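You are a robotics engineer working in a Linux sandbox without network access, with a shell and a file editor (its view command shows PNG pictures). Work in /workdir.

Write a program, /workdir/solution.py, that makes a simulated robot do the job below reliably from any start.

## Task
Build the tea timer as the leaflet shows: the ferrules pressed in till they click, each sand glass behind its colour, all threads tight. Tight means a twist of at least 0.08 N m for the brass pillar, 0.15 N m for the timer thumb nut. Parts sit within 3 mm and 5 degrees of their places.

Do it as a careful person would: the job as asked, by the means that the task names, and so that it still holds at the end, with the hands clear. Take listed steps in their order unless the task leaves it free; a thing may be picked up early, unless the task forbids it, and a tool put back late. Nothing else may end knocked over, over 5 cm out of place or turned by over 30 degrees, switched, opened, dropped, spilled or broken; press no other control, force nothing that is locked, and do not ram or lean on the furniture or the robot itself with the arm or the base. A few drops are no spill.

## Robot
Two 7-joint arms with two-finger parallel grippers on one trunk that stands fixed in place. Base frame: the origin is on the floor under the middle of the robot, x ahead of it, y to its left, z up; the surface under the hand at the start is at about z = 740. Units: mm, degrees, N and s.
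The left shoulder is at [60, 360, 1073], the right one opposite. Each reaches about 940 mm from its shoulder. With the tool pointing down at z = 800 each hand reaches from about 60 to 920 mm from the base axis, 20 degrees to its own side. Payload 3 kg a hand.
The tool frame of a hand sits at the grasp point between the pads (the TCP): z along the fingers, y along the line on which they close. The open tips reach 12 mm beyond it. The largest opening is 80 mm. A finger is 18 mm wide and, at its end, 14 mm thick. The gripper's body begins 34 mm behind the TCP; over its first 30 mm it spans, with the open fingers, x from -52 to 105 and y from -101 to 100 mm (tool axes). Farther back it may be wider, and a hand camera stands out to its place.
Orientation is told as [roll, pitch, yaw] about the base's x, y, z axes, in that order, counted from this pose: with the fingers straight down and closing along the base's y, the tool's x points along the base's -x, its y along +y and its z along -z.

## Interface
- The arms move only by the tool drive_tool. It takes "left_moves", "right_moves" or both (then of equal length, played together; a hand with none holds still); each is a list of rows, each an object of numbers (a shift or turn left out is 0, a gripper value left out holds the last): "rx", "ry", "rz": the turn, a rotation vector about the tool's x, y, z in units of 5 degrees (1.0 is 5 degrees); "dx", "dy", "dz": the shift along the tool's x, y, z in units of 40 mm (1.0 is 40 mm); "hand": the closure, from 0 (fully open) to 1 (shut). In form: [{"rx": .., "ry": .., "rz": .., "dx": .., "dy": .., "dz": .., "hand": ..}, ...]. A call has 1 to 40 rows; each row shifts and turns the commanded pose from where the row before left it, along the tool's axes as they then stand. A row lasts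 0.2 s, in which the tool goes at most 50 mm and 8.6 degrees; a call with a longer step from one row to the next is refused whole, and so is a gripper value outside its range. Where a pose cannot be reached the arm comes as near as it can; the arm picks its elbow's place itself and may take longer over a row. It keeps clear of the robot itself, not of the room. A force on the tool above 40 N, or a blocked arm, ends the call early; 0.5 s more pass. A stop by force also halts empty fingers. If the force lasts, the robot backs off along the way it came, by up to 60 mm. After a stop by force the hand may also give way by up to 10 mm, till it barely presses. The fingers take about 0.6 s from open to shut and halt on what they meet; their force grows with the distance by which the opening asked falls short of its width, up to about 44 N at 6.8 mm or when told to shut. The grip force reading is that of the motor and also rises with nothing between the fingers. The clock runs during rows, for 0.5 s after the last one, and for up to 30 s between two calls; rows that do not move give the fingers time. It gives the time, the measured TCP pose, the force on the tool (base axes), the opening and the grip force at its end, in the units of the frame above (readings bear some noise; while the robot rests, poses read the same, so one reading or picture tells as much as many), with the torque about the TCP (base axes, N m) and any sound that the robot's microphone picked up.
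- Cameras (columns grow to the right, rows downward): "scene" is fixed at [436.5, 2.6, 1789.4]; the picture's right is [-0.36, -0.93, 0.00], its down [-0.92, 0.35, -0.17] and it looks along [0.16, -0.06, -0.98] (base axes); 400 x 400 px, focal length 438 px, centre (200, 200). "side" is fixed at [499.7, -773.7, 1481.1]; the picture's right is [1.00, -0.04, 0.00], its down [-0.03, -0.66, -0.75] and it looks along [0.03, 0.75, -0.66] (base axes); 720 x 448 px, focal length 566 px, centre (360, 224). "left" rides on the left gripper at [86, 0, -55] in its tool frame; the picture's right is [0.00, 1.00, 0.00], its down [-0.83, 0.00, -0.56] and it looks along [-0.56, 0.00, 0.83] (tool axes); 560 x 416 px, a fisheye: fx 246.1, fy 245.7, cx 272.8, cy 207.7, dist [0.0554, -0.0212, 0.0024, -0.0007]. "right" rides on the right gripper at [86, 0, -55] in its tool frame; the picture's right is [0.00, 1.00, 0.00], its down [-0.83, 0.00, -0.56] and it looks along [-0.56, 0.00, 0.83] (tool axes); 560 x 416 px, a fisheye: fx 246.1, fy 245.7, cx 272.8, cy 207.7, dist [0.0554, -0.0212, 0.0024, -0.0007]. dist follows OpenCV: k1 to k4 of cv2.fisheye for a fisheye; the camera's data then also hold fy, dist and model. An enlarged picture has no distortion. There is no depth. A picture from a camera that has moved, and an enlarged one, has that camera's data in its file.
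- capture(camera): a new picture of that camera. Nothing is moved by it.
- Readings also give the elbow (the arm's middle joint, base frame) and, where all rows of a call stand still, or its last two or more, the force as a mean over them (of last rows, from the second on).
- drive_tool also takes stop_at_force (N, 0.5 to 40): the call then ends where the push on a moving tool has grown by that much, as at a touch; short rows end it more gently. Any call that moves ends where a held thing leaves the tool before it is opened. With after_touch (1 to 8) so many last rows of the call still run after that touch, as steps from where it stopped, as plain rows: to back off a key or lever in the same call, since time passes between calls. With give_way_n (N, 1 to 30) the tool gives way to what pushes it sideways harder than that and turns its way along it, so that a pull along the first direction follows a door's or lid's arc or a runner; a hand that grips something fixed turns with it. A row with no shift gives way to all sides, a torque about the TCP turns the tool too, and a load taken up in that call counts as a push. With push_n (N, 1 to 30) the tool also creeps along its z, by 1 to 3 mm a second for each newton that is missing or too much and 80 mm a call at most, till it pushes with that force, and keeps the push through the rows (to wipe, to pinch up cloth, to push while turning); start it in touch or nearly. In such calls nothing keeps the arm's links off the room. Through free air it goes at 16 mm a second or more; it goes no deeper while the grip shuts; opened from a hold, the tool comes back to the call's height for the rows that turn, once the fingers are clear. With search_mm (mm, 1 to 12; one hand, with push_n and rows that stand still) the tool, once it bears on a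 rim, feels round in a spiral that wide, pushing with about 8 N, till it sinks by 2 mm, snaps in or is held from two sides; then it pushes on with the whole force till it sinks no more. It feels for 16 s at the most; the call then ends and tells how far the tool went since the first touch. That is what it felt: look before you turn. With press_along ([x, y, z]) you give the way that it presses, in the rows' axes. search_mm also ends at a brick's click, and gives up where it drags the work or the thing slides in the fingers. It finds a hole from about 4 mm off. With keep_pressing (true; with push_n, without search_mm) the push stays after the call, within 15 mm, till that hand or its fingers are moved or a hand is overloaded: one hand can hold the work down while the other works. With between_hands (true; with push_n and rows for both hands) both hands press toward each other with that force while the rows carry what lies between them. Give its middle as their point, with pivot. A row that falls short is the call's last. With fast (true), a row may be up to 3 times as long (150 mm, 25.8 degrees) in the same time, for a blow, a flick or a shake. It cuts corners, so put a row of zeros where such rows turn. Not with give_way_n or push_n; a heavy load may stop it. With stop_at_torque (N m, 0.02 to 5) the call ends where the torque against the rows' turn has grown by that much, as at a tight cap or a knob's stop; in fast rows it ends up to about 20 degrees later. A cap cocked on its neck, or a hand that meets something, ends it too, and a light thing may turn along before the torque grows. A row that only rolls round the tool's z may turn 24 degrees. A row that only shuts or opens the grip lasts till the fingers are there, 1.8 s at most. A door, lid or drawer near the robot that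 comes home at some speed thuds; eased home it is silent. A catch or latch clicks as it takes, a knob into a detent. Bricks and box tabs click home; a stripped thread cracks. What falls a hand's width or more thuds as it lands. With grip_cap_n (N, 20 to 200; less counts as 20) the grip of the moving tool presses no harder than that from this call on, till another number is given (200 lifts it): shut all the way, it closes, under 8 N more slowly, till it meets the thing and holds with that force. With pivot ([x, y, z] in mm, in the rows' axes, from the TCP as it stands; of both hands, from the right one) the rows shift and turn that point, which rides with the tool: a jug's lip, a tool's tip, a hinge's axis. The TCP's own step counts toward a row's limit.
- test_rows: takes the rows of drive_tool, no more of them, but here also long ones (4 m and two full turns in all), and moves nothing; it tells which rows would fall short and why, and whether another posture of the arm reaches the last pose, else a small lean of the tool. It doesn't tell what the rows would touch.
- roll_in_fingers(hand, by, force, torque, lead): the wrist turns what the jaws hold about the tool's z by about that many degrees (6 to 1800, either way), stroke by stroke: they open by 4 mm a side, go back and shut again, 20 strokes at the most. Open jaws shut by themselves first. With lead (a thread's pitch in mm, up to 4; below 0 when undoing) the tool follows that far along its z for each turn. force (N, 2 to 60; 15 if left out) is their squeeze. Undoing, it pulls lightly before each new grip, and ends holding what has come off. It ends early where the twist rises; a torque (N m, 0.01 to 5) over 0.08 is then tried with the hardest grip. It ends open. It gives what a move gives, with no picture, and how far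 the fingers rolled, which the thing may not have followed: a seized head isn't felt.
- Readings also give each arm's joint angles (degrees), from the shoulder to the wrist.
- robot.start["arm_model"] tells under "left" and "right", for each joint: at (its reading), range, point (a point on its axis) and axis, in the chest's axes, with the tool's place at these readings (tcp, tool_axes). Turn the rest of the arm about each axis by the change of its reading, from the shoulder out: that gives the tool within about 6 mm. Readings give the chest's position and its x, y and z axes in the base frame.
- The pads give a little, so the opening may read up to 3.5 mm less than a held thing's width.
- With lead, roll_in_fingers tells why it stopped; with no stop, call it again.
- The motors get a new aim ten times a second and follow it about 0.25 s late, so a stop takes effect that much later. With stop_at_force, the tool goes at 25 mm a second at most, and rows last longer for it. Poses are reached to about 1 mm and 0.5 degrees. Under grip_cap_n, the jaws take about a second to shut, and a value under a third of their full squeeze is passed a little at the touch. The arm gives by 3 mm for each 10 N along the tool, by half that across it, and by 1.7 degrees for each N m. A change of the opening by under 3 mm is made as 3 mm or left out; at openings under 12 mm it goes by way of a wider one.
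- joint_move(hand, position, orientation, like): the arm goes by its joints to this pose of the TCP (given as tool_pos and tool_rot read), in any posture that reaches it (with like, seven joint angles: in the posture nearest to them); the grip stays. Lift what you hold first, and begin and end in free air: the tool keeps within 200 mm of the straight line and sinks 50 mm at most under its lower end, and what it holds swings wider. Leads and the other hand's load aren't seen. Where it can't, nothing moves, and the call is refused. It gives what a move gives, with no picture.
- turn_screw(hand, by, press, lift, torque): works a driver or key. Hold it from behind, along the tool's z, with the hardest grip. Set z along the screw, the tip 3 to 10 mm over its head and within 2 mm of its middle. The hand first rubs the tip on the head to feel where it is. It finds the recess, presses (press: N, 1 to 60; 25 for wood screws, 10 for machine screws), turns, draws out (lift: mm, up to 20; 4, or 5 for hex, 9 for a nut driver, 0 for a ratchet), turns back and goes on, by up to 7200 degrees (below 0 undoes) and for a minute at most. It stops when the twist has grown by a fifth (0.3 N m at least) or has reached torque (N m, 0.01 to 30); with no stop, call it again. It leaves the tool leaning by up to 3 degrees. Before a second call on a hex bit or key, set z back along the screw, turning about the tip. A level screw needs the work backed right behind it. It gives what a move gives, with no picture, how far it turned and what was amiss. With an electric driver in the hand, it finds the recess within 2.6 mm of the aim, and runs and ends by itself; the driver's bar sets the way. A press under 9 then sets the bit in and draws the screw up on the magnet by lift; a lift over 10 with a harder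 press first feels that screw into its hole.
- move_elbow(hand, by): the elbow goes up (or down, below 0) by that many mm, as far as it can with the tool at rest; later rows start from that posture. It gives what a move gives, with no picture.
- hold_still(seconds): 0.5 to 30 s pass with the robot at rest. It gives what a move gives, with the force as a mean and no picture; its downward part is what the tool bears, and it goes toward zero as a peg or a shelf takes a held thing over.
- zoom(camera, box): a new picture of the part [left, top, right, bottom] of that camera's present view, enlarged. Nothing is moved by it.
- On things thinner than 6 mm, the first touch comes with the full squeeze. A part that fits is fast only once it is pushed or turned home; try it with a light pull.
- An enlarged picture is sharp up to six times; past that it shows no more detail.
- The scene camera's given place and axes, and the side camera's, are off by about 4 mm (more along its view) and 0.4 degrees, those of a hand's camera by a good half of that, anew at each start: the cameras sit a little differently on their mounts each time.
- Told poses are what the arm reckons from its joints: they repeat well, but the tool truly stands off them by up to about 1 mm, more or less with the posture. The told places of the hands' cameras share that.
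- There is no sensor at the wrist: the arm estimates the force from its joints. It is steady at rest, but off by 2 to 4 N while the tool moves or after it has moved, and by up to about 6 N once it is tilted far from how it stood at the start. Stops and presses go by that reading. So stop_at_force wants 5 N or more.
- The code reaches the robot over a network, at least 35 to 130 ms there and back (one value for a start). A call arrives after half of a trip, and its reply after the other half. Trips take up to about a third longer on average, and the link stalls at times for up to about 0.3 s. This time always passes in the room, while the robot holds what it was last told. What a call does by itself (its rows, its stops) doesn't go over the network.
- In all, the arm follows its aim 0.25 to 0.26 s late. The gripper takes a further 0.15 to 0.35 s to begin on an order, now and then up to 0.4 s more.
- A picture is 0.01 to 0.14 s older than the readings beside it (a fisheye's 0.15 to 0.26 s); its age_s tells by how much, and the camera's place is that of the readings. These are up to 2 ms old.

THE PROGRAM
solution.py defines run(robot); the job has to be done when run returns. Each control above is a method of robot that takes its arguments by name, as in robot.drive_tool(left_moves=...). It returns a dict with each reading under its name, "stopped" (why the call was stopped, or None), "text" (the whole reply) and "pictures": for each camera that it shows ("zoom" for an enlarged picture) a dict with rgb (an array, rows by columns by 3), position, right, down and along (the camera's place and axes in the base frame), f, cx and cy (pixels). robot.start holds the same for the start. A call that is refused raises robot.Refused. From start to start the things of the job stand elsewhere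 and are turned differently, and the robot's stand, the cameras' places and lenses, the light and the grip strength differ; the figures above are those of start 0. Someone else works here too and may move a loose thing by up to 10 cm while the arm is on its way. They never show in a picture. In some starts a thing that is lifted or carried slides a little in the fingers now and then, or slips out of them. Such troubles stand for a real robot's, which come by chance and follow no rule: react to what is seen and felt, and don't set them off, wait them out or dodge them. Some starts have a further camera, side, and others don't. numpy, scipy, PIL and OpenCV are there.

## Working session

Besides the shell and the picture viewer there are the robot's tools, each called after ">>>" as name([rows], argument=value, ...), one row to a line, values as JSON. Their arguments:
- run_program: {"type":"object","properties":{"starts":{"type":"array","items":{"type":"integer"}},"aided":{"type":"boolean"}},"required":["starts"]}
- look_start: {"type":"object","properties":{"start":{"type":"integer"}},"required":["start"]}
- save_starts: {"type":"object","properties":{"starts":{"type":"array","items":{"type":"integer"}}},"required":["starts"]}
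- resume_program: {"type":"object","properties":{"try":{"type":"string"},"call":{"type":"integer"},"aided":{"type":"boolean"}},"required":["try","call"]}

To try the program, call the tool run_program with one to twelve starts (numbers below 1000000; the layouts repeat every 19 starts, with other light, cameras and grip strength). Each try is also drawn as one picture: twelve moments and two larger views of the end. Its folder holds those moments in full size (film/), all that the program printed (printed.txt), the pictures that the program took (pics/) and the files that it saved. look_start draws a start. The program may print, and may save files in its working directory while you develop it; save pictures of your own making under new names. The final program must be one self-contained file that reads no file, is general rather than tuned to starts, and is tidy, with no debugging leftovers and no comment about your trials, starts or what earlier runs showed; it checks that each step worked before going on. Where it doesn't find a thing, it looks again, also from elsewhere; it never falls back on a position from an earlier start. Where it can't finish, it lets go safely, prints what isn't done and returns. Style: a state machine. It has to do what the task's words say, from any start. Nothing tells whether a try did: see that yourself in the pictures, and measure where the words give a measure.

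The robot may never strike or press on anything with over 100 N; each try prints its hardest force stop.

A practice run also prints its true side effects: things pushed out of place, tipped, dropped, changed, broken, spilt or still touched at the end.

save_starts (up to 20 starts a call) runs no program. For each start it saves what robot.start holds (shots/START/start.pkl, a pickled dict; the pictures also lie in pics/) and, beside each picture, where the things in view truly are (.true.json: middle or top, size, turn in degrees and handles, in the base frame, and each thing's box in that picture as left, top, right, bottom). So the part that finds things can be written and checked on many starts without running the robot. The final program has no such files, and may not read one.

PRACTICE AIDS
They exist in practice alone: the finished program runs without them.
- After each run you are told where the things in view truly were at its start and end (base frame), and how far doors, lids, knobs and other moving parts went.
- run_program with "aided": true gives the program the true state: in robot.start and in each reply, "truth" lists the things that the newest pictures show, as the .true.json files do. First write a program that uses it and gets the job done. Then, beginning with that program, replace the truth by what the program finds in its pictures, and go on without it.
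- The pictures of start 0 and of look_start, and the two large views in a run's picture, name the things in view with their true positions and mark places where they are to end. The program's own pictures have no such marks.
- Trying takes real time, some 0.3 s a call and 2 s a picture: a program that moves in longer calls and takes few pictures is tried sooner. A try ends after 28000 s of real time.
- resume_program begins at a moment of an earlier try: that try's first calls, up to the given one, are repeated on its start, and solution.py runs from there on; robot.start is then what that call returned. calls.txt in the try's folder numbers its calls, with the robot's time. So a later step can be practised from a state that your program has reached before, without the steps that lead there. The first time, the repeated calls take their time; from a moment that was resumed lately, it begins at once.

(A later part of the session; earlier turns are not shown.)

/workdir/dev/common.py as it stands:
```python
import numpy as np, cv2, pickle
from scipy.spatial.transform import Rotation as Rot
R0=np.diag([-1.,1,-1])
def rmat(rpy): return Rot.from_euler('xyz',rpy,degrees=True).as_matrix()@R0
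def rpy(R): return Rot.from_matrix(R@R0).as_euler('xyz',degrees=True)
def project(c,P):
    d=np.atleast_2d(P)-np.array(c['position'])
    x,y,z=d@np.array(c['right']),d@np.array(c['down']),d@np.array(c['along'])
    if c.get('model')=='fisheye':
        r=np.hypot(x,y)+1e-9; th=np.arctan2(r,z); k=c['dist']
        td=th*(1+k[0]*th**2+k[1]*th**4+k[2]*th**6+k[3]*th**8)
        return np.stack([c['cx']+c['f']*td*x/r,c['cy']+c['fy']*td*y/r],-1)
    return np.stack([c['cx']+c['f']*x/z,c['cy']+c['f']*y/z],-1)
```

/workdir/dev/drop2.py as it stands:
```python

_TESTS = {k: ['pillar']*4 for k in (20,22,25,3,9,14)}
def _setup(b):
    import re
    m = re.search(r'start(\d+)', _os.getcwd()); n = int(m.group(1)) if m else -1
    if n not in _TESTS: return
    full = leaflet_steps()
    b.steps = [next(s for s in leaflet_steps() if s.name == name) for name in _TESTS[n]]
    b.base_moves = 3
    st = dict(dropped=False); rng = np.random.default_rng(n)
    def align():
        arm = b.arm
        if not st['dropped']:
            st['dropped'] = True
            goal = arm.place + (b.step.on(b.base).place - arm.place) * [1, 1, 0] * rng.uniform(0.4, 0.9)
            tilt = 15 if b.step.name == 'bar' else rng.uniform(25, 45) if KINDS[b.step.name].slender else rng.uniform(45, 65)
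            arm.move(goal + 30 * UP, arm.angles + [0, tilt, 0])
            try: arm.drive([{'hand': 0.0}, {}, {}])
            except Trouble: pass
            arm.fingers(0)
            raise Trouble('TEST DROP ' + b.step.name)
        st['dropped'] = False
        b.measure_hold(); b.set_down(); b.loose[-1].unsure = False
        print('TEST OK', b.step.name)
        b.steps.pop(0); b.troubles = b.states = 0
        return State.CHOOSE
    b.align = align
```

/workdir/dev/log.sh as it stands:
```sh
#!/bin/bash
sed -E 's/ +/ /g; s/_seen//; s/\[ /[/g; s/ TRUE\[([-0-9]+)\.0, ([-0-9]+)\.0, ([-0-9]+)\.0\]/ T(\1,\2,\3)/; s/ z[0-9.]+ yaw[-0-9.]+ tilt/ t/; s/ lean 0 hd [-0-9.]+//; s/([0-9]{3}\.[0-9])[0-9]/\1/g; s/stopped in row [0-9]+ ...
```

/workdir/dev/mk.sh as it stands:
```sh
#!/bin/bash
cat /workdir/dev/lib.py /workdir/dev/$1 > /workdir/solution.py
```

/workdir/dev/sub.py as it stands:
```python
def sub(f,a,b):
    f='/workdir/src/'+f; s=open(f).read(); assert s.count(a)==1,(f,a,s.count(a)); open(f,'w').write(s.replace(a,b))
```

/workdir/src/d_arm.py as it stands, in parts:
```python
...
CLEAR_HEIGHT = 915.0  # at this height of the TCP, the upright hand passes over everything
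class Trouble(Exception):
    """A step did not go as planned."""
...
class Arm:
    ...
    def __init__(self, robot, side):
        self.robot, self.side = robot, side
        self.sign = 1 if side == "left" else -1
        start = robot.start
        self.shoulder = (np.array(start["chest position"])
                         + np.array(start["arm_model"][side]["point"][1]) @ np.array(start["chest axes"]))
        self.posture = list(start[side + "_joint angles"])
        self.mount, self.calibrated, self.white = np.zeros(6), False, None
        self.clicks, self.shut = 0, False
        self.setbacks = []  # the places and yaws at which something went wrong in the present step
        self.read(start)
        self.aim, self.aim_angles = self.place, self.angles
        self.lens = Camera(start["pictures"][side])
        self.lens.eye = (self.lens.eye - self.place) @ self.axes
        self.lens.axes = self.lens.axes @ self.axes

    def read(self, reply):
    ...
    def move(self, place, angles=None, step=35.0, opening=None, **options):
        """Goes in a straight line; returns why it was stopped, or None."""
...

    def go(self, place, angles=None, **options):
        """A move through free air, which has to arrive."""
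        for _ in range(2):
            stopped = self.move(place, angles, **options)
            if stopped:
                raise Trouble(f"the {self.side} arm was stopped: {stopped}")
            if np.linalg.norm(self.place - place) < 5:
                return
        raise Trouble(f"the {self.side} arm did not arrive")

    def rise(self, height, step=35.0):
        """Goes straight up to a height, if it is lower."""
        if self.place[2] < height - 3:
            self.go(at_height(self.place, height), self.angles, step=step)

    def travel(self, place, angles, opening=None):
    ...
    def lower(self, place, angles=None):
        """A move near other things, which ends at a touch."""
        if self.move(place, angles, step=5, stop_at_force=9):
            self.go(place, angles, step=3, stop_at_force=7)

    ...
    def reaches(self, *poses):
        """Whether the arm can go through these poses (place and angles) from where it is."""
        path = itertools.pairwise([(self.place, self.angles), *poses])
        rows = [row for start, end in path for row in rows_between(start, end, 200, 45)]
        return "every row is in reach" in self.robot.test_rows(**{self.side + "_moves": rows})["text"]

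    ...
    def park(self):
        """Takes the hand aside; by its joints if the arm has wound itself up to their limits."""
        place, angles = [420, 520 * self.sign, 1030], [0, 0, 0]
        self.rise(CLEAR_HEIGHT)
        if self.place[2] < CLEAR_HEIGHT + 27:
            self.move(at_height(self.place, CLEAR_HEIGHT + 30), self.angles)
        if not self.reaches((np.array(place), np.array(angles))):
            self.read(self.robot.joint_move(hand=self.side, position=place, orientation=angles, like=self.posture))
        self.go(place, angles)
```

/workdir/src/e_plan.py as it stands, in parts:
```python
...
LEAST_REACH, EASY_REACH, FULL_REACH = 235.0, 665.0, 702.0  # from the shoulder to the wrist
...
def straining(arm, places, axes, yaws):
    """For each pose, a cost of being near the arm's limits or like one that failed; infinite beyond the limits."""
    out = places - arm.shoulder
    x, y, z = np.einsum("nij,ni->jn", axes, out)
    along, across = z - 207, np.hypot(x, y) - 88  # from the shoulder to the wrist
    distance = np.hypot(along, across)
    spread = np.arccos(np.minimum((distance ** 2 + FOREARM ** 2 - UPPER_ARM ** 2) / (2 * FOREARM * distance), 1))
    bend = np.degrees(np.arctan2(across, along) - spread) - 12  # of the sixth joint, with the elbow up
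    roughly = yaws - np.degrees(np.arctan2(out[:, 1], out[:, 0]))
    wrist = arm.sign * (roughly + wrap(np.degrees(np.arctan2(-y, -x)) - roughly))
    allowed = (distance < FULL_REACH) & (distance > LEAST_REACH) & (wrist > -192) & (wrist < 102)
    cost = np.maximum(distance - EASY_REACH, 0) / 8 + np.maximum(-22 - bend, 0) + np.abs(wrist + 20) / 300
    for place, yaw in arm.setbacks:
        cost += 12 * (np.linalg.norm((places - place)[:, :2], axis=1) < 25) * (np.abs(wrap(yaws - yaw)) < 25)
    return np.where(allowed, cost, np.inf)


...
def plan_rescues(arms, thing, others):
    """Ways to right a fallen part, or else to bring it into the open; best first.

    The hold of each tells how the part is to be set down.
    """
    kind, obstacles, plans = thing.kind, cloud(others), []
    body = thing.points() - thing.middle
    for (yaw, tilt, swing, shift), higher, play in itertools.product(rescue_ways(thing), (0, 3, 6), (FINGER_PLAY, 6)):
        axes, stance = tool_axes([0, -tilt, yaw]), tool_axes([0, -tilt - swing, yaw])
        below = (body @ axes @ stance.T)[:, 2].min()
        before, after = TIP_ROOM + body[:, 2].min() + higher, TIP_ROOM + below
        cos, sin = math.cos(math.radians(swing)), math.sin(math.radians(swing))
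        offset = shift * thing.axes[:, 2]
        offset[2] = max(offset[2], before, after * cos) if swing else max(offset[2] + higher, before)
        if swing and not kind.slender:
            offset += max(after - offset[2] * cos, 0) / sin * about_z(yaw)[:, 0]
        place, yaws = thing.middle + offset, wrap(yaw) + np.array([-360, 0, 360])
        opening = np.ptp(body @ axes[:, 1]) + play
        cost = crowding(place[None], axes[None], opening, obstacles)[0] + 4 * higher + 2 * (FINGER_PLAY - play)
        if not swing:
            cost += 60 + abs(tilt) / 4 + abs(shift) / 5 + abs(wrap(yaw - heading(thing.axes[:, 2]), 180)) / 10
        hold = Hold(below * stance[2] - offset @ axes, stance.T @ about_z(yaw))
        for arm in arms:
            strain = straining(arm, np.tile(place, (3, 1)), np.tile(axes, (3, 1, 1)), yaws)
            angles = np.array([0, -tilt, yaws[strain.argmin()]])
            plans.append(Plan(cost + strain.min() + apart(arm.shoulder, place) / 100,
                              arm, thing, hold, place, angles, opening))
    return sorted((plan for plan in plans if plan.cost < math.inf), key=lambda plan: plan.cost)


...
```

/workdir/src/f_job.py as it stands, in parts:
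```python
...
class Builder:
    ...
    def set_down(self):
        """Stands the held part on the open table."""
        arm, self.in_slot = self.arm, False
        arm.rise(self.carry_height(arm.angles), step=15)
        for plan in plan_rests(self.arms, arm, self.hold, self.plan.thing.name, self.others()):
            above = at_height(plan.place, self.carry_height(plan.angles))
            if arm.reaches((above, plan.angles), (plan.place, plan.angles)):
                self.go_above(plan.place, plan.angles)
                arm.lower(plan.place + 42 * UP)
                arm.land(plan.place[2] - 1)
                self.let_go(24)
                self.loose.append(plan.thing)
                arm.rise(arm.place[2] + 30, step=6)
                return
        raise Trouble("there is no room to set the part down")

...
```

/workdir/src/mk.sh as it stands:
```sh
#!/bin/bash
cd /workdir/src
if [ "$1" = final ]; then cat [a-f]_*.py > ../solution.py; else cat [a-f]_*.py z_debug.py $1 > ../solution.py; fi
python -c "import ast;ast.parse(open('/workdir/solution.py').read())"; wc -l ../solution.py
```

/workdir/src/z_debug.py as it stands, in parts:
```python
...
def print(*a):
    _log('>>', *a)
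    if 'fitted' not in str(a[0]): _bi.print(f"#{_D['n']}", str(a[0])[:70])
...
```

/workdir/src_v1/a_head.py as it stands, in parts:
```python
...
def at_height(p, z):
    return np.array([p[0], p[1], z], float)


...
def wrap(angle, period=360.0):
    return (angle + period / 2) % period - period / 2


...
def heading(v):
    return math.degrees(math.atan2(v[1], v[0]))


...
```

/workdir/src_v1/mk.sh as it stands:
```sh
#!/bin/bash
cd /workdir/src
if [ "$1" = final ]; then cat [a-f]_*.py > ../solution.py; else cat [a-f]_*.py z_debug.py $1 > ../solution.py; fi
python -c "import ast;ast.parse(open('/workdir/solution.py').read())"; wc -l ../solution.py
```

>>> run_program(starts=[22,3,14,9], aided=true)

```text
start 22: the program ran to its end; ended at 1138 s after 630 calls; force stops 0; side effects: timer pillar1 was dropped, not set down; timer pillar0 was dropped, not set down; picture: runs/027_start22/film.png
truly, at the start (base frame, mm): timer base middle [575.0, -41.0, 756.0], turned -12.0 degrees; green sand glass middle [686.0, 163.0, 791.0], turned -77.0 degrees; yellow sand glass middle [698.0, 110.0, 791.0], turned -77.0 degrees; red sand glass middle [673.0, 217.0, 791.0], turned -77.0 degrees; walnut bar middle [388.0, -198.0, 747.0], turned -2.0 degrees; brass pillar middle [650.0, -167.0, 804.0], turned -83.0 degrees; timer thumb nut middle [754.0, -161.0, 748.0], turned 9.0 degrees; brass pillar middle [661.0, -246.0, 804.0], turned -83.0 degrees; timer thumb nut middle [641.0, -328.0, 748.0], turned -27.0 degrees; brass ferrule middle [598.0, 50.0, 749.0], turned -93.0 degrees; brass ferrule middle [544.0, 163.0, 749.0], turned -8.0 degrees; brass ferrule middle [581.0, 309.0, 749.0], turned -63.0 degrees; pillar board middle [655.0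, -207.0, 750.0], turned -83.0 degrees; glass holder middle [686.0, 163.0, 752.0], turned -77.0 degrees; leaflet middle [905.0, 84.0, 873.0], turned -88.0 degrees
truly, at the end (base frame, mm): timer base middle [575.0, -41.0, 756.0], turned -12.0 degrees; green sand glass middle [686.0, 163.0, 791.0], turned -77.0 degrees; yellow sand glass middle [698.0, 110.0, 791.0], turned -77.0 degrees; red sand glass middle [673.0, 217.0, 791.0], turned -77.0 degrees; walnut bar middle [387.0, -199.0, 747.0], turned -3.0 degrees; brass pillar middle [419.0, 120.0, 794.0], turned 132.0 degrees; timer thumb nut middle [754.0, -161.0, 748.0], turned 9.0 degrees; brass pillar middle [519.0, -320.0, 794.0], turned 25.0 degrees; timer thumb nut middle [641.0, -328.0, 748.0], turned -27.0 degrees; brass ferrule middle [598.0, 50.0, 749.0], turned -93.0 degrees; brass ferrule middle [544.0, 163.0, 749.0], turned -8.0 degrees; brass ferrule middle [581.0, 309.0, 749.0], turned -63.0 degrees; caddy middle [450.0, -880.0, 775.0], turned 0.0 degrees
#93 align: TEST DROP pillar
#183 examine: the left arm did not arrive
#244 TEST OK
#257 align: TEST DROP pillar
#370 TEST OK
#383 align: TEST DROP pillar
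#497 TEST OK
#510 align: TEST DROP pillar
#623 TEST OK
#623 the tea timer is built
#630 END t=1138 undone 0 surveys 6 mem 280MB

start 3: the program ran to its end; ended at 1716 s after 992 calls; force stops 0; side effects: timer pillar0 was dropped, not set down; timer pillar1 was dropped, not set down; picture: runs/027_start3/film.png
truly, at the start (base frame, mm): timer base middle [575.0, -41.0, 756.0], turned -12.0 degrees; green sand glass middle [686.0, 163.0, 791.0], turned -77.0 degrees; yellow sand glass middle [698.0, 110.0, 791.0], turned -77.0 degrees; red sand glass middle [673.0, 217.0, 791.0], turned -77.0 degrees; walnut bar middle [388.0, -198.0, 747.0], turned -2.0 degrees; brass pillar middle [650.0, -167.0, 804.0], turned -83.0 degrees; timer thumb nut middle [754.0, -161.0, 748.0], turned 9.0 degrees; brass pillar middle [661.0, -246.0, 804.0], turned -83.0 degrees; timer thumb nut middle [641.0, -328.0, 748.0], turned -27.0 degrees; brass ferrule middle [598.0, 50.0, 749.0], turned -93.0 degrees; brass ferrule middle [544.0, 163.0, 749.0], turned -8.0 degrees; brass ferrule middle [581.0, 309.0, 749.0], turned -63.0 degrees; glass holder middle [686.0, 163.0, 752.0], turned -77.0 degrees; pillar board middle [655.0, -207.0, 750.0], turned -83.0 degrees
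truly, at the end (base frame, mm): timer base middle [575.0, -41.0, 756.0], turned -12.0 degrees; green sand glass middle [686.0, 163.0, 791.0], turned -77.0 degrees; yellow sand glass middle [698.0, 110.0, 791.0], turned -77.0 degrees; red sand glass middle [673.0, 217.0, 791.0], turned -77.0 degrees; walnut bar middle [388.0, -198.0, 747.0], turned -2.0 degrees; brass pillar middle [419.0, 118.0, 794.0], turned 92.0 degrees; timer thumb nut middle [754.0, -161.0, 748.0], turned 9.0 degrees; brass pillar middle [519.0, -320.0, 794.0], turned -2.0 degrees; timer thumb nut middle [641.0, -328.0, 748.0], turned -27.0 degrees; brass ferrule middle [596.0, 55.0, 749.0], turned -92.0 degrees; brass ferrule middle [544.0, 163.0, 749.0], turned -8.0 degrees; brass ferrule middle [581.0, 309.0, 749.0], turned -63.0 degrees; caddy middle [450.0, -880.0, 775.0], turned 0.0 degrees
#93 align: TEST DROP pillar
#208 TEST OK
#221 align: TEST DROP pillar
#476 rescue: the fallen pillar is not in the fingers
#532 rescue: the part slipped out of the left hand
#586 rescue: the left arm did not arrive
#590 recover: the left arm did not arrive
#594 recover: the left arm did not arrive
#598 recover: the left arm did not arrive
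#602 recover: the left arm did not arrive
#606 recover: the left arm did not arrive
#610 recover: the part slipped out of the left hand
#700 TEST OK
#713 align: TEST DROP pillar
#799 examine: the right arm did not arrive
#858 TEST OK
#871 align: TEST DROP pillar
#985 TEST OK
#985 the tea timer is built
#992 END t=1716 undone 0 surveys 9 mem 283MB

start 14: the program ran to its end; ended at 1115 s after 610 calls; force stops 0; side effects: timer pillar0 was dropped, not set down; picture: runs/027_start14/film.png
truly, at the start (base frame, mm): timer base middle [694.0, -39.0, 756.0], turned 51.0 degrees; green sand glass middle [728.0, 203.0, 791.0], turned -73.0 degrees; yellow sand glass middle [744.0, 150.0, 791.0], turned -73.0 degrees; red sand glass middle [712.0, 255.0, 791.0], turned -73.0 degrees; walnut bar middle [501.0, -39.0, 747.0], turned 109.0 degrees; brass pillar middle [605.0, -241.0, 804.0], turned -65.0 degrees; timer thumb nut middle [722.0, -363.0, 748.0], turned -92.0 degrees; brass pillar middle [639.0, -314.0, 804.0], turned -65.0 degrees; timer thumb nut middle [774.0, -193.0, 748.0], turned 138.0 degrees; brass ferrule middle [558.0, 105.0, 749.0], turned -108.0 degrees; brass ferrule middle [503.0, 118.0, 749.0], turned -79.0 degrees; brass ferrule middle [586.0, 191.0, 749.0], turned -44.0 degrees; pillar board middle [622.0, -278.0, 750.0], turned -65.0 degrees; glass holder middle [728.0, 203.0, 752.0], turned -73.0 degrees
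truly, at the end (base frame, mm): timer base middle [694.0, -40.0, 756.0], turned 51.0 degrees; green sand glass middle [728.0, 203.0, 791.0], turned -73.0 degrees; yellow sand glass middle [744.0, 150.0, 791.0], turned -73.0 degrees; red sand glass middle [712.0, 255.0, 791.0], turned -73.0 degrees; walnut bar middle [501.0, -39.0, 747.0], turned 109.0 degrees; brass pillar middle [461.0, 242.0, 794.0], turned -68.0 degrees; timer thumb nut middle [722.0, -363.0, 748.0], turned -92.0 degrees; brass pillar middle [639.0, -314.0, 804.0], turned -65.0 degrees; timer thumb nut middle [776.0, -195.0, 748.0], turned 138.0 degrees; brass ferrule middle [558.0, 105.0, 749.0], turned -108.0 degrees; brass ferrule middle [503.0, 118.0, 749.0], turned -79.0 degrees; brass ferrule middle [586.0, 191.0, 749.0], turned -44.0 degrees; pillar board middle [622.0, -278.0, 750.0], turned -65.0 degrees
#94 align: TEST DROP pillar
#209 TEST OK
#222 align: TEST DROP pillar
#337 TEST OK
#350 align: TEST DROP pillar
#472 TEST OK
#485 align: TEST DROP pillar
#603 TEST OK
#603 the tea timer is built
#610 END t=1115 undone 0 surveys 5 mem 283MB

start 9: the program ran to its end; ended at 1364 s after 841 calls; force stops 0; side effects: timer pillar1 on the floor; timer pillar1 was dropped, not set down; picture: runs/027_start9/film.png
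truly, at the start (base frame, mm): timer base middle [440.0, 95.0, 756.0], turned 90.0 degrees; green sand glass middle [713.0, 150.0, 791.0], turned -69.0 degrees; yellow sand glass middle [733.0, 98.0, 791.0], turned -69.0 degrees; red sand glass middle [694.0, 201.0, 791.0], turned -69.0 degrees; walnut bar middle [683.0, -285.0, 747.0], turned 90.0 degrees; brass pillar middle [784.0, -117.0, 804.0], turned -91.0 degrees; timer thumb nut middle [734.0, -42.0, 748.0], turned 11.0 degrees; brass pillar middle [784.0, -197.0, 804.0], turned -91.0 degrees; timer thumb nut middle [623.0, -49.0, 748.0], turned 17.0 degrees; brass ferrule middle [534.0, 20.0, 749.0], turned 18.0 degrees; brass ferrule middle [588.0, 107.0, 749.0], turned -58.0 degrees; brass ferrule middle [675.0, 291.0, 749.0], turned -123.0 degrees; glass holder middle [713.0, 150.0, 752.0], turned -69.0 degrees; pillar board middle [784.0, -157.0, 750.0], turned -91.0 degrees
truly, at the end (base frame, mm): timer base middle [440.0, 95.0, 756.0], turned 90.0 degrees; green sand glass middle [713.0, 150.0, 791.0], turned -69.0 degrees; yellow sand glass middle [733.0, 98.0, 791.0], turned -69.0 degrees; red sand glass middle [694.0, 201.0, 791.0], turned -69.0 degrees; walnut bar middle [688.0, -286.0, 747.0], turned 86.0 degrees; brass pillar middle [459.0, -120.0, 794.0], turned -81.0 degrees; timer thumb nut middle [734.0, -42.0, 748.0], turned 11.0 degrees; brass pillar middle [161.0, -389.0, 9.0], turned 135.0 degrees; timer thumb nut middle [623.0, -49.0, 748.0], turned 17.0 degrees; brass ferrule middle [534.0, 20.0, 749.0], turned 18.0 degrees; brass ferrule middle [588.0, 107.0, 749.0], turned -58.0 degrees; brass ferrule middle [675.0, 291.0, 749.0], turned -123.0 degrees
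#95 align: TEST DROP pillar
#214 TEST OK
#227 align: TEST DROP pillar
#347 TEST OK
#360 align: TEST DROP pillar
#451 TEST OK
#464 align: TEST DROP pillar
#505 examine: no pillar lies where one was thought to be
#545 examine: no pillar lies where one was thought to be
#586 examine: no pillar lies where one was thought to be
#627 examine: no pillar lies where one was thought to be
#668 examine: no pillar lies where one was thought to be
#708 examine: no pillar lies where one was thought to be
#748 examine: no pillar lies where one was thought to be
#788 examine: no pillar lies where one was thought to be
#834 TEST OK
#834 the tea timer is built
#841 END t=1364 undone 0 surveys 13 mem 281MB
```

```bash
cd /workdir; dev/log.sh 027_start3 | grep -v survey: | awk '/#3[0-9][0-9]|#[4-8][0-9][0-9]|>>/' | cut -c1-200 | sed -n 1,60p; dev/log.sh 027_start22 | grep -B4 -A3 "did not arrive" | cut -c1-250
```

```text
>> align: TEST DROP pillar
>> TEST OK pillar
>> align: TEST DROP pillar
 #301 516s set_down: [440. 240. 740.] [0. -0.1 -45.3]
 #301 516s choose: EXAMINE
 #314 examine_views: pillar mid[441.8 241.0 748.9] z749.3 lean 90 hd -45.3 T(441,240,749) t90 sc0.78
 #314 533s choose: RESCUE
 #321 551s lift: left cost 64 at [441.8 241.0 757.5 ] [0. 0. -45.3] gap 13.1
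 #325 564 drive p[440.3, 240.6, 757.0] F[-0.5, 1.3, 1.2] gap 13.1 TOUCH row 31 
 #327 567s set_down: [440. 240. 740.] [-0.1 0.1 -44.9]
 #327 567s choose: EXAMINE
 #340 examine_views: pillar mid[441.4 241.3 748.8] z749.2 lean 90 hd -44.9 T(441,240,749) t90 sc0.80
 #340 584s choose: RESCUE
 #347 603s lift: left cost 64 at [441.4 241.3 757.5 ] [0. 0. -44.93] gap 13.1
 #351 616 drive p[440.2, 239.8, 758.6] F[-2.5, 3.1, 2.2] gap 13.1 TOUCH row 31 
 #352 618 drive p[440.2, 240.0, 758.6] F[-3.1, 3.8, 4.1] gap 13.1 TOUCH row 3 
 #354 620s set_down: [440. 240. 740.] [-0.3 -0.1 -45. ]
 #354 620s choose: EXAMINE
 #367 examine_views: pillar mid[442.7 242.3 748.8] z749.1 lean 90 hd -45.0 T(442,241,749) t90 sc0.78
 #367 637s choose: RESCUE
 #374 656s lift: left cost 64 at [442.7 242.3 757.5 ] [0. 0. -45.01] gap 13.1
 #378 670 drive p[439.6, 239.9, 757.0] F[-1.1, 3.4, 1.6] gap 13.1 TOUCH row 31 
 #380 672s set_down: [440. 240. 740.] [-0.2 -0.1 -45. ]
 #380 672s choose: EXAMINE
 #393 examine_views: pillar mid[439.4 239.7 748.7] z748.8 lean 90 hd -44.9 T(439,239,749) t90 sc0.82
 #393 689s choose: RESCUE
 #400 708s lift: left cost 64 at [439.4 239.7 757.5 ] [0. 0. -44.91] gap 13.1
 #404 721 drive p[440.1, 239.5, 757.3] F[-0.7, 1.3, 3.1] gap 13.1 TOUCH row 30 
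 #406 725s set_down: [440. 240. 740.] [0. -0.1 -44.9]
 #406 725s choose: EXAMINE
 #419 examine_views: pillar mid[440.4 239.4 748.7] z749.0 lean 90 hd -44.9 T(440,238,749) t90 sc0.82
 #419 742s choose: RESCUE
 #426 760s lift: left cost 64 at [440.4 239.4 757.5 ] [0. 0. -44.9] gap 13.1
 #430 774 drive p[440.4, 239.2, 757.5] F[-0.4, 1.7, 0.3] gap 13.1 TOUCH row 32 
 #432 777s set_down: [440. 240. 740.] [0.1 -0.2 -45. ]
 #432 777s choose: EXAMINE
 #445 examine_views: pillar mid[440.8 239.9 748.8] z749.1 lean 90 hd -45.2 T(440,239,749) t90 sc0.81
 #445 794s choose: RESCUE
 #452 813s lift: left cost 64 at [440.8 239.9 757.5 ] [0. 0. -45.16] gap 13.1
 #456 826 drive p[440.0, 240.3, 757.5] F[0.1, 3.1, 2.1] gap 13.1 TOUCH row 30 
 #458 829s set_down: [440. 240. 740.] [0.1 0.3 -44.9]
 #458 829s choose: EXAMINE
 #471 examine_views: pillar mid[439.9 239.7 748.7] z748.9 lean 90 hd -44.9 T(439,239,749) t90 sc0.80
 #471 846s choose: RESCUE
>> rescue: the fallen pillar is not in the fingers
 #507 896s calibrate: CHOOSE
 #507 896s choose: EXAMINE
 #519 examine_views: pillar mid[506.0 252.4 748.9] z749.3 lean 90 hd -43.8 T(512,245,749) t90 sc0.39
 #519 915s choose: RESCUE
 #527 936s lift: left cost 7 at [525.5 233.7 757.5 ] [0. 40.21 -43.85] gap 16.7
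 #529 held: foot [56.59 0. 58.52] -> [56.99 0.28 58.41] turn [0.14 0.36 0.01] gap 16.7 mid[506.4 253.5 909.7] sc[0.34 0.32 0.25 0.28] T(514,246,909) t90
 #532 942 drive p[437.0, 247.7, 984.2] F[-0.3, 2.5, 1.9] gap 0.0 the held thing left the tool; the commanded pose is now the measured one ['heard: thud, thud']
>> rescue: the part slipped out of the left hand
 #561 974s calibrate: CHOOSE
 #561 974s choose: EXAMINE
 #573 examine_views: pillar mid[398.0 313.8 749.1] z749.5 lean 90 hd 124.7 T(398,313,749) t90 sc0.82
 #573 995s choose: RESCUE
 #581 1020s lift: left cost 4 at [382.7 336.0 757.5 ] [0. 50.19 124.7] gap 17.3
 #583 held: foot [45.73 -0. 67.33] -> [46.74 -0.08 68.82] turn [-0.47 0.16 0. ] gap 17.3 mid[399.7 312.6 908.5] sc[0.91 0.82 0.53 0.5 ] T(399,313,909) t90
>> rescue: the left arm did not arrive
 #173 held: foot [56.67 0. 58.39] -> [56.53 -0.06 59.3 ] turn [0.1 -0.62 0. ] gap 17.3 mid[418.2 116.5 909.3] sc[0.94 0.85 0.7 0.55] T(418,117,909) t90
 #178 309 drive p[417.5, 127.2, 821.4] F[1.2, 1.8, 0.9] gap 17.3 TOUCH row 31 
 #180 312s set_down: [420. 120. 740.] [0.1 -49.8 -75. ]
 #180 312s choose: EXAMINE
>> examine: the left arm did not arrive
 test_rows: left hand would fall short: row 1, 2, 3 (row 1: joint 5, 6 at its end (1 is at the shoulder); short by 73.0 mm and 4.0 degrees; another posture of the arm reaches the last pose)
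 #213 355s survey: base(575,-40) bar(392,-198) pilla(662,-246) ferru(599,50) ferru(544,163) ferru(581,310) green(687,164) red g(673,216) yello(698,110) nut(754,-160) nut(643,-326) board(657,-206) holde(686,163) pilla(417,121,804,l0?) leafl(910,80) cp
 #213 355s calibrate: CHOOSE
```

```bash
cd /workdir; dev/log.sh 027_start3 | grep -v survey: | awk '/TEST DROP/{n++} n==2' | cut -c1-230 | sed -n '1,26p'; echo ...;  dev/log.sh 027_start3 | grep -v survey: | awk '/#583/{n++} n==1' | cut -c1-230 | sed -n '1,14p'; dev/log.sh 027_start3 | grep -B3 -A1 "right arm did not" | cut -c1-230; cat dev/kin.py
```

```text
>> align: TEST DROP pillar
 #250 401s calibrate: CHOOSE
 #250 401s choose: EXAMINE
 #262 examine_views: pillar mid[629.3 44.07 748.8] z748.8 lean 90 hd 18.0 T(629,43,749) t90 sc0.81
 #262 423s choose: RESCUE
 #269 445s lift: left cost 71 at [646.4 49.63 757.5 ] [0. 0. 17.97] gap 17.3
 #273 460 drive p[449.6, 224.5, 757.1] F[-2.1, 2.1, 0.3] gap 17.3 TOUCH row 31 
 #275 463s set_down: [440. 240. 740.] [-0.2 0. -55.2]
 #275 463s choose: EXAMINE
 #288 examine_views: pillar mid[438.6 240.6 749.1] z749.5 lean 90 hd -54.3 T(438,240,749) t90 sc0.79
 #288 481s choose: RESCUE
 #295 499s lift: left cost 64 at [438.6 240.6 757.5 ] [0. 0. -54.25] gap 13.1
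 #299 513 drive p[440.2, 238.8, 757.5] F[-1.1, 3.2, 0.7] gap 13.1 TOUCH row 30 
 #301 516s set_down: [440. 240. 740.] [0. -0.1 -45.3]
 #301 516s choose: EXAMINE
 #314 examine_views: pillar mid[441.8 241.0 748.9] z749.3 lean 90 hd -45.3 T(441,240,749) t90 sc0.78
 #314 533s choose: RESCUE
 #321 551s lift: left cost 64 at [441.8 241.0 757.5 ] [0. 0. -45.3] gap 13.1
 #325 564 drive p[440.3, 240.6, 757.0] F[-0.5, 1.3, 1.2] gap 13.1 TOUCH row 31 
 #327 567s set_down: [440. 240. 740.] [-0.1 0.1 -44.9]
 #327 567s choose: EXAMINE
 #340 examine_views: pillar mid[441.4 241.3 748.8] z749.2 lean 90 hd -44.9 T(441,240,749) t90 sc0.80
 #340 584s choose: RESCUE
 #347 603s lift: left cost 64 at [441.4 241.3 757.5 ] [0. 0. -44.93] gap 13.1
 #351 616 drive p[440.2, 239.8, 758.6] F[-2.5, 3.1, 2.2] gap 13.1 TOUCH row 31 
 #352 618 drive p[440.2, 240.0, 758.6] F[-3.1, 3.8, 4.1] gap 13.1 TOUCH row 3 
...
 #583 held: foot [45.73 -0. 67.33] -> [46.74 -0.08 68.82] turn [-0.47 0.16 0. ] gap 17.3 mid[399.7 312.6 908.5] sc[0.91 0.82 0.53 0.5 ] T(399,313,909) t90
>> rescue: the left arm did not arrive
>> recover: the left arm did not arrive
>> recover: the left arm did not arrive
>> recover: the left arm did not arrive
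>> recover: the left arm did not arrive
>> recover: the left arm did not arrive
 #610 1040 drive p[398.6, 336.3, 985.1] F[-2.7, 2.4, 1.3] gap 0.0 the held thing left the tool; the commanded pose is now the measured one ['heard: thud']
>> recover: the part slipped out of the left hand
 #639 1074s calibrate: CHOOSE
 #639 1074s choose: EXAMINE
 #651 examine_views: pillar mid[433. 318.1 748.9] z749.2 lean 90 hd 102.6 T(432,317,749) t90 sc0.87
 #651 1094s choose: RESCUE
 #659 1119s lift: left cost 4 at [427.1 344.4 757.5 ] [0. 50.15 102.6] gap 17.1
 #794 1375 drive p[516.4, -326.8, 821.4] F[-2.0, -1.5, 0.5] gap 17.3 TOUCH row 30 
 #796 1378s set_down: [520. -320. 740.] [-0.1 -49.6 50.2]
 #796 1378s choose: EXAMINE
>> examine: the right arm did not arrive
 test_rows: right hand would fall short: row 1, 2 (row 1: joint 5, 6 at its end (1 is at the shoulder); short by 111.0 mm and 15.0 degrees; another posture of the arm reaches the last pose)
import numpy as np, pickle
from common import *
def rotvec(w):
    t=np.linalg.norm(w)
    if t<1e-12: return np.eye(3)
    k=w/t; K=np.array([[0,-k[2],k[1]],[k[2],0,-k[0]],[-k[1],k[0],0]])
    return np.eye(3)+np.sin(t)*K+(1-np.cos(t))*K@K
class Kin:
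    def __init__(s,start,side):
        m=start['arm_model'][side]
        C=np.array(start['chest axes']).T; o=np.array(start['chest position'])
        s.at=np.array(m['at']); s.lo,s.hi=np.array(m['range']).T
        s.pt=np.array(m['point'])@C.T+o; s.ax=np.array(m['axis'])@C.T
        s.ax/=np.linalg.norm(s.ax,axis=1,keepdims=True)
        s.tcp=C@m['tcp']+o; s.R=C@np.array(m['tool_axes']).T
    def fk(s,q):
        R=np.eye(3); t=np.zeros(3); A=[];P=[]
        for a,p,d in zip(s.ax,s.pt,np.radians(q-s.at)):
            A.append(R@a);P.append(R@p+t)
            Q=rotvec(a*d); t=t+R@(p-Q@p); R=R@Q
        return R@s.tcp+t,R@s.R,np.array(A),np.array(P)
    def ik(s,p,R,q0,it=100):
        q=np.array(q0,float)
        for _ in range(it):
            pp,RR,A,P=s.fk(q)
            e=np.r_[p-pp,300*Rot.from_matrix(R@RR.T).as_rotvec()]
            if np.linalg.norm(e)<.3: return q
            J=np.vstack([np.cross(A,pp-P).T,300*A.T])
            dq=np.degrees(J.T@np.linalg.solve(J@J.T+100*np.eye(6),e))
            q=np.clip(q+dq*min(1,15/np.abs(dq).max()),s.lo,s.hi)
        return None
if __name__=='__main__':
    st=pickle.load(open('/workdir/shots/8/start.pkl','rb'))
    k=Kin(st,'right')
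    print(k.fk(np.array([26.7, 52.5, -2.4, 79.1, 2.6, 48.5, 23.4]))[:2], k.R)
    for tilt in (0,15,30,45):
      for z in (752,780,830,880,920,980,1050):
        q=np.array([0,30,0,100,0,50,0.]); 
        for r in range(500,1100,5):
            q2=k.ik(np.array([60+r,-360,z]),rmat([0,-tilt,0]),q)
            if q2 is None: break
            q=q2
        qq=np.array([0,30,0,100,0,50,0.]); 
        for r2 in range(500,0,-5):
            q2=k.ik(np.array([60+r2,-360,z]),rmat([0,-tilt,0]),qq)
            if q2 is None: break
            qq=q2
        print(tilt,z,r-5,q.round(),r2+5,qq.round())
```

```bash
cd /workdir; sed -n 580,596p runs/027_start3/calls.txt; cat > solution.py <<'EOF'
import numpy as np
def run(robot):
    s = robot.start
    print(s['text'][:900])
EOF
```

```text
580 1017.8 s drive_tool
581 1020.0 s drive_tool
582 1020.8 s drive_tool
583 1020.8 s zoom
584 1021.2 s test_rows
585 1021.9 s drive_tool
586 1022.7 s drive_tool
587 1023.8 s drive_tool
588 1024.0 s test_rows
589 1024.8 s drive_tool
590 1025.5 s drive_tool
591 1026.7 s drive_tool
592 1026.9 s test_rows
593 1027.6 s drive_tool
594 1028.4 s drive_tool
595 1029.5 s drive_tool
596 1029.8 s test_rows
```

>>> resume_program(try="027_start3", call=585, aided=true)

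```text
start 3: the program ran to its end; ended at 1022 s after 0 calls; force stops 0; side effects: timer pillar1 is still touched; picture: runs/028_start3/film.png
truly, at the start (base frame, mm): timer base middle [575.0, -41.0, 756.0], turned -12.0 degrees; green sand glass middle [686.0, 163.0, 791.0], turned -77.0 degrees; yellow sand glass middle [698.0, 110.0, 791.0], turned -77.0 degrees; red sand glass middle [673.0, 217.0, 791.0], turned -77.0 degrees; walnut bar middle [388.0, -198.0, 747.0], turned -2.0 degrees; brass pillar middle [650.0, -167.0, 804.0], turned -83.0 degrees; timer thumb nut middle [754.0, -161.0, 748.0], turned 9.0 degrees; brass pillar middle [661.0, -246.0, 804.0], turned -83.0 degrees; timer thumb nut middle [641.0, -328.0, 748.0], turned -27.0 degrees; brass ferrule middle [598.0, 50.0, 749.0], turned -93.0 degrees; brass ferrule middle [544.0, 163.0, 749.0], turned -8.0 degrees; brass ferrule middle [581.0, 309.0, 749.0], turned -63.0 degrees; glass holder middle [686.0, 163.0, 752.0], turned -77.0 degrees; pillar board middle [655.0, -207.0, 750.0], turned -83.0 degrees
truly, at the end (base frame, mm): timer base middle [575.0, -41.0, 756.0], turned -12.0 degrees; green sand glass middle [686.0, 163.0, 791.0], turned -77.0 degrees; yellow sand glass middle [698.0, 110.0, 791.0], turned -77.0 degrees; red sand glass middle [673.0, 217.0, 791.0], turned -77.0 degrees; walnut bar middle [388.0, -198.0, 747.0], turned -2.0 degrees; brass pillar middle [419.0, 118.0, 794.0], turned 92.0 degrees; timer thumb nut middle [754.0, -161.0, 748.0], turned 9.0 degrees; brass pillar middle [399.0, 313.0, 911.0], turned 34.0 degrees; timer thumb nut middle [641.0, -328.0, 748.0], turned -27.0 degrees; brass ferrule middle [596.0, 55.0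, 749.0], turned -92.0 degrees; brass ferrule middle [544.0, 163.0, 749.0], turned -8.0 degrees; brass ferrule middle [581.0, 309.0, 749.0], turned -63.0 degrees; glass holder middle [686.0, 163.0, 752.0], turned -77.0 degrees; caddy middle [450.0, -880.0, 775.0], turned 0.0 degrees
time: 1021.9
left_tool_pos: [382.9, 336.1, 920.1]
left_tool_rot: [-0.2, 50.1, 124.5]
left_ft_force: [0.8, 3.1, -1.6]
left_ft_torque: [-0.12, 0.0, -0.23]
left_finger_gap: 17.3
left_gripper_force: 33.9
left_joint angles: [-163.7, 26.4, 152.4, 173.9, 80.5, 33.4, 41.9]
left_elbow: [-1.2, 418.1, 1389.1]
left hand out of reach, approached as far as the arm can: row 1 (row 1: joint 1, 4 at its end (1 is at the shoulder); short by 32.0 mm and 0.0 degrees)
right_tool_pos: [420.2, -519.7, 1031.6]
right_tool_rot: [-0.2, 0.4, 0.1]
right_ft_force: [-1.8, -0.1, -0.6]
right_ft_torque: [-0.11, -0.03, 0.07]
right_finger_gap: 80.0
right_gripper_force: 0.1
right_joint angles: [-4.9, -25.3, -18.4, 149.4, -9.9, 55.4, -16.1]
right_elbow: [-6.0, -379.8, 1392.0]
left joints allow a turn about the tool's z of: [250.0, -70.0]
chest position: [-0.0, -0.3, 1073.0]
chest axes: [[1.0, 0.0, 0.0], [0.0, 1.0, 0.0], [0.0
```

```bash
cd /workdir; cat > /tmp/ed.py <<'EOF'
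exec(open('/workdir/dev/sub.py').read())
sub('d_arm.py', '''        """Takes the hand aside; by its joints if the arm has wound itself up to their limits."""
        place, angles = [420, 520 * self.sign, 1030], [0, 0, 0]
        self.rise(CLEAR_HEIGHT)
        if self.place[2] < CLEAR_HEIGHT + 27:
            self.move(at_height(self.place, CLEAR_HEIGHT + 30), self.angles)
        if not self.reaches((np.array(place), np.array(angles))):
            self.read(self.robot.joint_move(hand=self.side, position=place, orientation=angles, like=self.posture))
        self.go(place, angles)
''', '''        self.rise(CLEAR_HEIGHT + 30)
        self.go([420, 520 * self.sign, 1030], [0, 0, 0])
''')
sub('d_arm.py', '''    def go(self, place, angles=None, **options):
        """A move through free air, which has to arrive."""
        for _ in range(2):
            stopped = self.move(place, angles, **options)
            if stopped:
                raise Trouble(f"the {self.side} arm was stopped: {stopped}")
            if np.linalg.norm(self.place - place) < 5:
                return
        raise Trouble(f"the {self.side} arm did not arrive")

    def rise(self, height, step=35.0):
        """Goes straight up to a height, if it is lower."""
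        if self.place[2] < height - 3:
            self.go(at_height(self.place, height), self.angles, step=step)
''', '''    def arrives(self, place, angles=None, **options):
        """A move through free air; returns whether the arm could go all the way."""
        for _ in range(2):
            stopped = self.move(place, angles, **options)
            if stopped:
                raise Trouble(f"the {self.side} arm was stopped: {stopped}")
            if np.linalg.norm(self.place - place) < 5:
                return True
        return False

    def go(self, place, angles=None, **options):
        """A move that has to arrive. High up, an arm that has wound itself to its limits goes by its joints."""
        if not self.arrives(place, angles, **options):
            if min(self.place[2], place[2]) < CLEAR_HEIGHT - 5:
                raise Trouble(f"the {self.side} arm did not arrive")
            self.read(self.robot.joint_move(hand=self.side, position=self.aim.tolist(),
                                            orientation=wrap(self.aim_angles).tolist(), like=self.posture))
            self.aim_angles = self.angles

    def rise(self, height, step=35.0):
        """Goes straight up to a height, if it is lower; above everything, as far as the arm can."""
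        if self.place[2] < height - 3 and not self.arrives(at_height(self.place, height), self.angles, step=step):
            if self.place[2] < CLEAR_HEIGHT - 5:
                raise Trouble(f"the {self.side} arm cannot rise")
''')
sub('e_plan.py', '''    cost = np.maximum(distance - EASY_REACH, 0) / 8 + np.maximum(-22 - bend, 0) + np.abs(wrist + 20) / 300
''', '''    cost = np.maximum(distance - EASY_REACH, 0) / 8 + np.abs(wrist + 20) / 300
    cost += 5 * (1 + axes[:, 2, 2]) * np.maximum(20 - bend, 0)  # a tilted hand on a straight wrist winds the arm up
''')
sub('e_plan.py', '''            cost += 60 + abs(tilt) / 4 + abs(shift) / 5 + abs(wrap(yaw - heading(thing.axes[:, 2]), 180)) / 10
''', '''            askew = yaw - heading(thing.axes[:, 2])
            cost += 60 + abs(tilt) / 4 + abs(shift) / 5 + abs(wrap(askew, 180)) / 10 + abs(wrap(askew)) / 30
''')
sub('f_job.py', '''                self.loose.append(plan.thing)
                arm.rise(arm.place[2] + 30, step=6)
''', '''                self.loose.append(plan.thing)
                arm.setbacks.append((plan.place, plan.angles[2]))
                arm.rise(arm.place[2] + 30, step=6)
''')
sub('d_arm.py', '''        self.setbacks = []  # the places and yaws at which something went wrong in the present step
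''', '''        self.setbacks = []  # the places and yaws that have not got the present step done
''')
EOF
python /tmp/ed.py; src/mk.sh ../dev/drop2.py; awk 'length>120' src/[a-f]_*.py; cat dev/p1.py | head -40; cat dev/drop.py | head -8
```

```text
1876 ../solution.py
import time,pickle,sys
exec(open('/workdir/dev/sol.py').read())
from lay import truth
class FakeRobot: pass
def tname(t):
    n=t['name'].split(); return n[0]+' glass' if n[-1]=='glass' else n[-1]
def world(i):
    st=pickle.load(open(f'/workdir/shots/{i}/start.pkl','rb')); r=FakeRobot(); r.start=st
    arms=[Arm(r,s) for s in('right','left')]; T=[]
    for t in truth(i)+truth(i+19):
        n=tname(t)
        if n in KINDS and n!='leaflet' and not any(x.name==n and apart(x.place,t['centre'])<5 for x in T): T.append(Thing(n,at_height(t['centre'],KINDS[n].rest),about_z(t['yaw'])))
    p,a,_=laid_out([View(st['pictures']['scene'])],'leaflet')[0]; T.append(Thing('leaflet',p,a))
    base=[t for t in T if t.name=='base'][0]; T.remove(base)
    return arms,base,T
tl=lambda p:-tool_angles(p.hold.axes.T,0)[1]
if __name__=='__main__':
  for i in range(19):
    arms,base,loose=world(i); fitted=[]; t0=time.time()
    s='d%s leaf%s'%([round(apart(a.shoulder,base.place)) for a in arms],loose[-1].place[:2].round())
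    if not can_build(arms,leaflet_steps(),base,loose):
        m=plan_base_move(arms,leaflet_steps(),base,loose)
        s+=' MOVE '+(str((m[0].side,round(m[1]),(m[2].place-base.place)[:2],wrap(m[2].yaw-base.yaw),m[3])) if m else 'none')+' %.1fs\n  '%(time.time()-t0)
        if m: base=m[2]
    steps=leaflet_steps()
    for step in steps:
        e=plan_early_pick(arms,steps,base,loose)
        if e:
            s+=f' EARLY({e.thing.name},{e.cost:.0f})'; loose.remove(e.thing); loose.append(next(plan_rests(arms,e.arm,e.hold,e.thing.name,loose+[base]+fitted)).thing)
        step.done=True
        p=plan_transfer(arms,step,base,loose,fitted)
        if p is None: s+=f' {step.name[:3]}:--'; loose.remove([t for t in loose if t.name==step.name][0])
        else: s+=f' {step.name[:1]}:{p.arm.side[0]}{p.cost:.0f}'+(f't{tl(p):.0f}' if abs(tl(p))>1 else '')+(f's{p.hold.foot[0]:.0f}' if step.name=='bar' and abs(p.hold.foot[0])>10 else ''); loose.remove(p.thing)
        fitted.append(step.on(base))
    print(i,s,'%.1fs'%(time.time()-t0))

_TESTS = {20: ['ferrule', 'nut', 'pillar', 'nut', 'yellow glass'], 22: ['pillar', 'red glass', 'ferrule', 'bar', 'nut'], 7: ['nut', 'ferrule', 'ferrule', 'red glass', 'ferrule'], 25: ['bar', 'yellow glass', 'nut', 'pillar', 'ferrule']}
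def _setup(b):
    import re
    m = re.search(r'start(\d+)', _os.getcwd()); n = int(m.group(1)) if m else -1
    if n not in _TESTS: return
    full = leaflet_steps()
    b.steps = [next(s for s in leaflet_steps() if s.name == name) for name in _TESTS[n]]
```

```bash
cd /workdir; timeout 560 python dev/p1.py 2>&1 | cut -c1-190; sed "s/^_TESTS = .*/_TESTS = {3: ['pillar']*4, 22: ['pillar']*4, 20: ['ferrule', 'nut', 'red glass', 'nut', 'yellow glass'], 7: ['nut', 'ferrule', 'green glass', 'red glass', 'ferrule']}/" dev/drop2.py > dev/drop3.py; src/mk.sh ../dev/drop3.py
```

```text
0 d[467, 675] leaf[950.  60.] p:r0 p:r0 f:r29 f:l12 f:l29 g:l1 y:l0 r:l0 b:r4 n:l2 n:r2 1.5s
1 d[515, 641] leaf[970. -80.] p:r0 p:r0 f:r28 f:r13 f:l29 g:l1 y:l1 r:l1 b:r4 n:r2 n:r3 1.6s
2 d[727, 805] leaf[990. -60.] p:r2 p:r0 f:r29 f:r13 f:r29 g:l9t22 y:l6t12 r:l2 b:r4 n:r5 n:l2 0.9s
3 d[606, 653] leaf[910.  80.] p:r0 p:r0 f:r28 f:r13 f:l29 g:l0 y:l1 r:l1 b:r4 n:r2 n:r2 1.1s
4 d[636, 794] leaf[ 900. -100.] p:r0 p:r0 f:r29 f:r13 f:r29 g:l2 y:r5t12 r:l9t12 b:r4 n:r2 n:r2 1.0s
5 d[736, 786] leaf[ 950. -180.] MOVE ('right', 94, array([-12., -24.]), -30.0, np.float64(6.0)) 5.2s
   p:r2 p:r0 f:r29 f:r13 f:l29 g:l9t12 y:l9t22 r:l3 b:r4 n:r4 n:l8t12 7.4s
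6 d[722, 793] leaf[1000.  -80.] p:r0 p:r2 f:r28 f:r13 f:r22t-12 g:l6t12 y:l5 r:l4 b:r4 n:r2 n:r4 1.5s
7 d[718, 637] leaf[920.  80.] p:r2 p:l2 f:l28 f:l12 f:r29 g:l1 y:l1 r:l1 b:l4 n:l2 n:l2 1.8s
8 d[755, 645] leaf[990. 120.] p:r0 p:r7t12 f:l28 f:l13 f:l29 g:l0 y:l1 r:l1 b:l4 n:r2 n:l16t22 2.6s
9 d[593, 463] leaf[ 960. -100.] p:r0 p:r1 f:r28 f:l13 f:l29 g:l1 y:l1 r:l1 b:r4 n:r2 n:r3 1.1s
10 d[736, 711] leaf[990. -80.] p:r0 p:r4t12 f:r28 f:l13 f:l29 g:l1 y:l1 r:l1 b:r4 n:r2 n:r7t12 1.4s
11 d[478, 598] leaf[890. -60.] p:r0 p:r0 f:r28 f:r12 f:l29 g:l1 y:l1 r:l1 b:r5 n:r2 n:r4 1.2s
12 d[691, 643] leaf[1030.   40.] p:r4 p:r5t12 f:l29 f:l12 f:l29 g:l1 y:l1 r:l1 b:r4 n:l2 n:r2 2.2s
13 d[751, 702] leaf[940.  60.] p:r0 p:r5t12 f:r29 f:r13 f:l27t-12 g:l1 y:l1 r:l1 b:r4 n:r2 n:l2 2.2s
14 d[710, 749] leaf[950.   0.] p:r0 p:r3 f:r29 f:r12 f:l29 g:l1 y:l1 r:l1 b:r4 n:r2 n:r6 1.3s
15 d[567, 575] leaf[920.  40.] p:r0 p:r0 f:r28 f:r13 f:l29 g:l1 y:l1 r:l1 b:r4 n:r2 n:r2 2.9s
16 d[579, 678] leaf[920.  80.] p:r0 p:r0 f:l29 f:l13 f:r29 g:l1 y:l1 r:l1 b:r4 n:l2 n:l2 2.7s
17 d[775, 820] leaf[1050.   20.] MOVE ('right', 98, array([-84., -24.]), 0.0, np.float64(6.0)) 2.6s
   p:r1 p:r3 f:r29 f:l15 f:l29 g:l6t12 y:l7 r:l6t12 b:r4 n:r8 n:l10 4.1s
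18 d[668, 849] leaf[ 980. -120.] p:r0 p:r0 f:r28 f:r12 f:r29 g:r4t12 y:r1 r:r9t12 b:r4 n:r2 n:r2 1.1s
1876 ../solution.py
```

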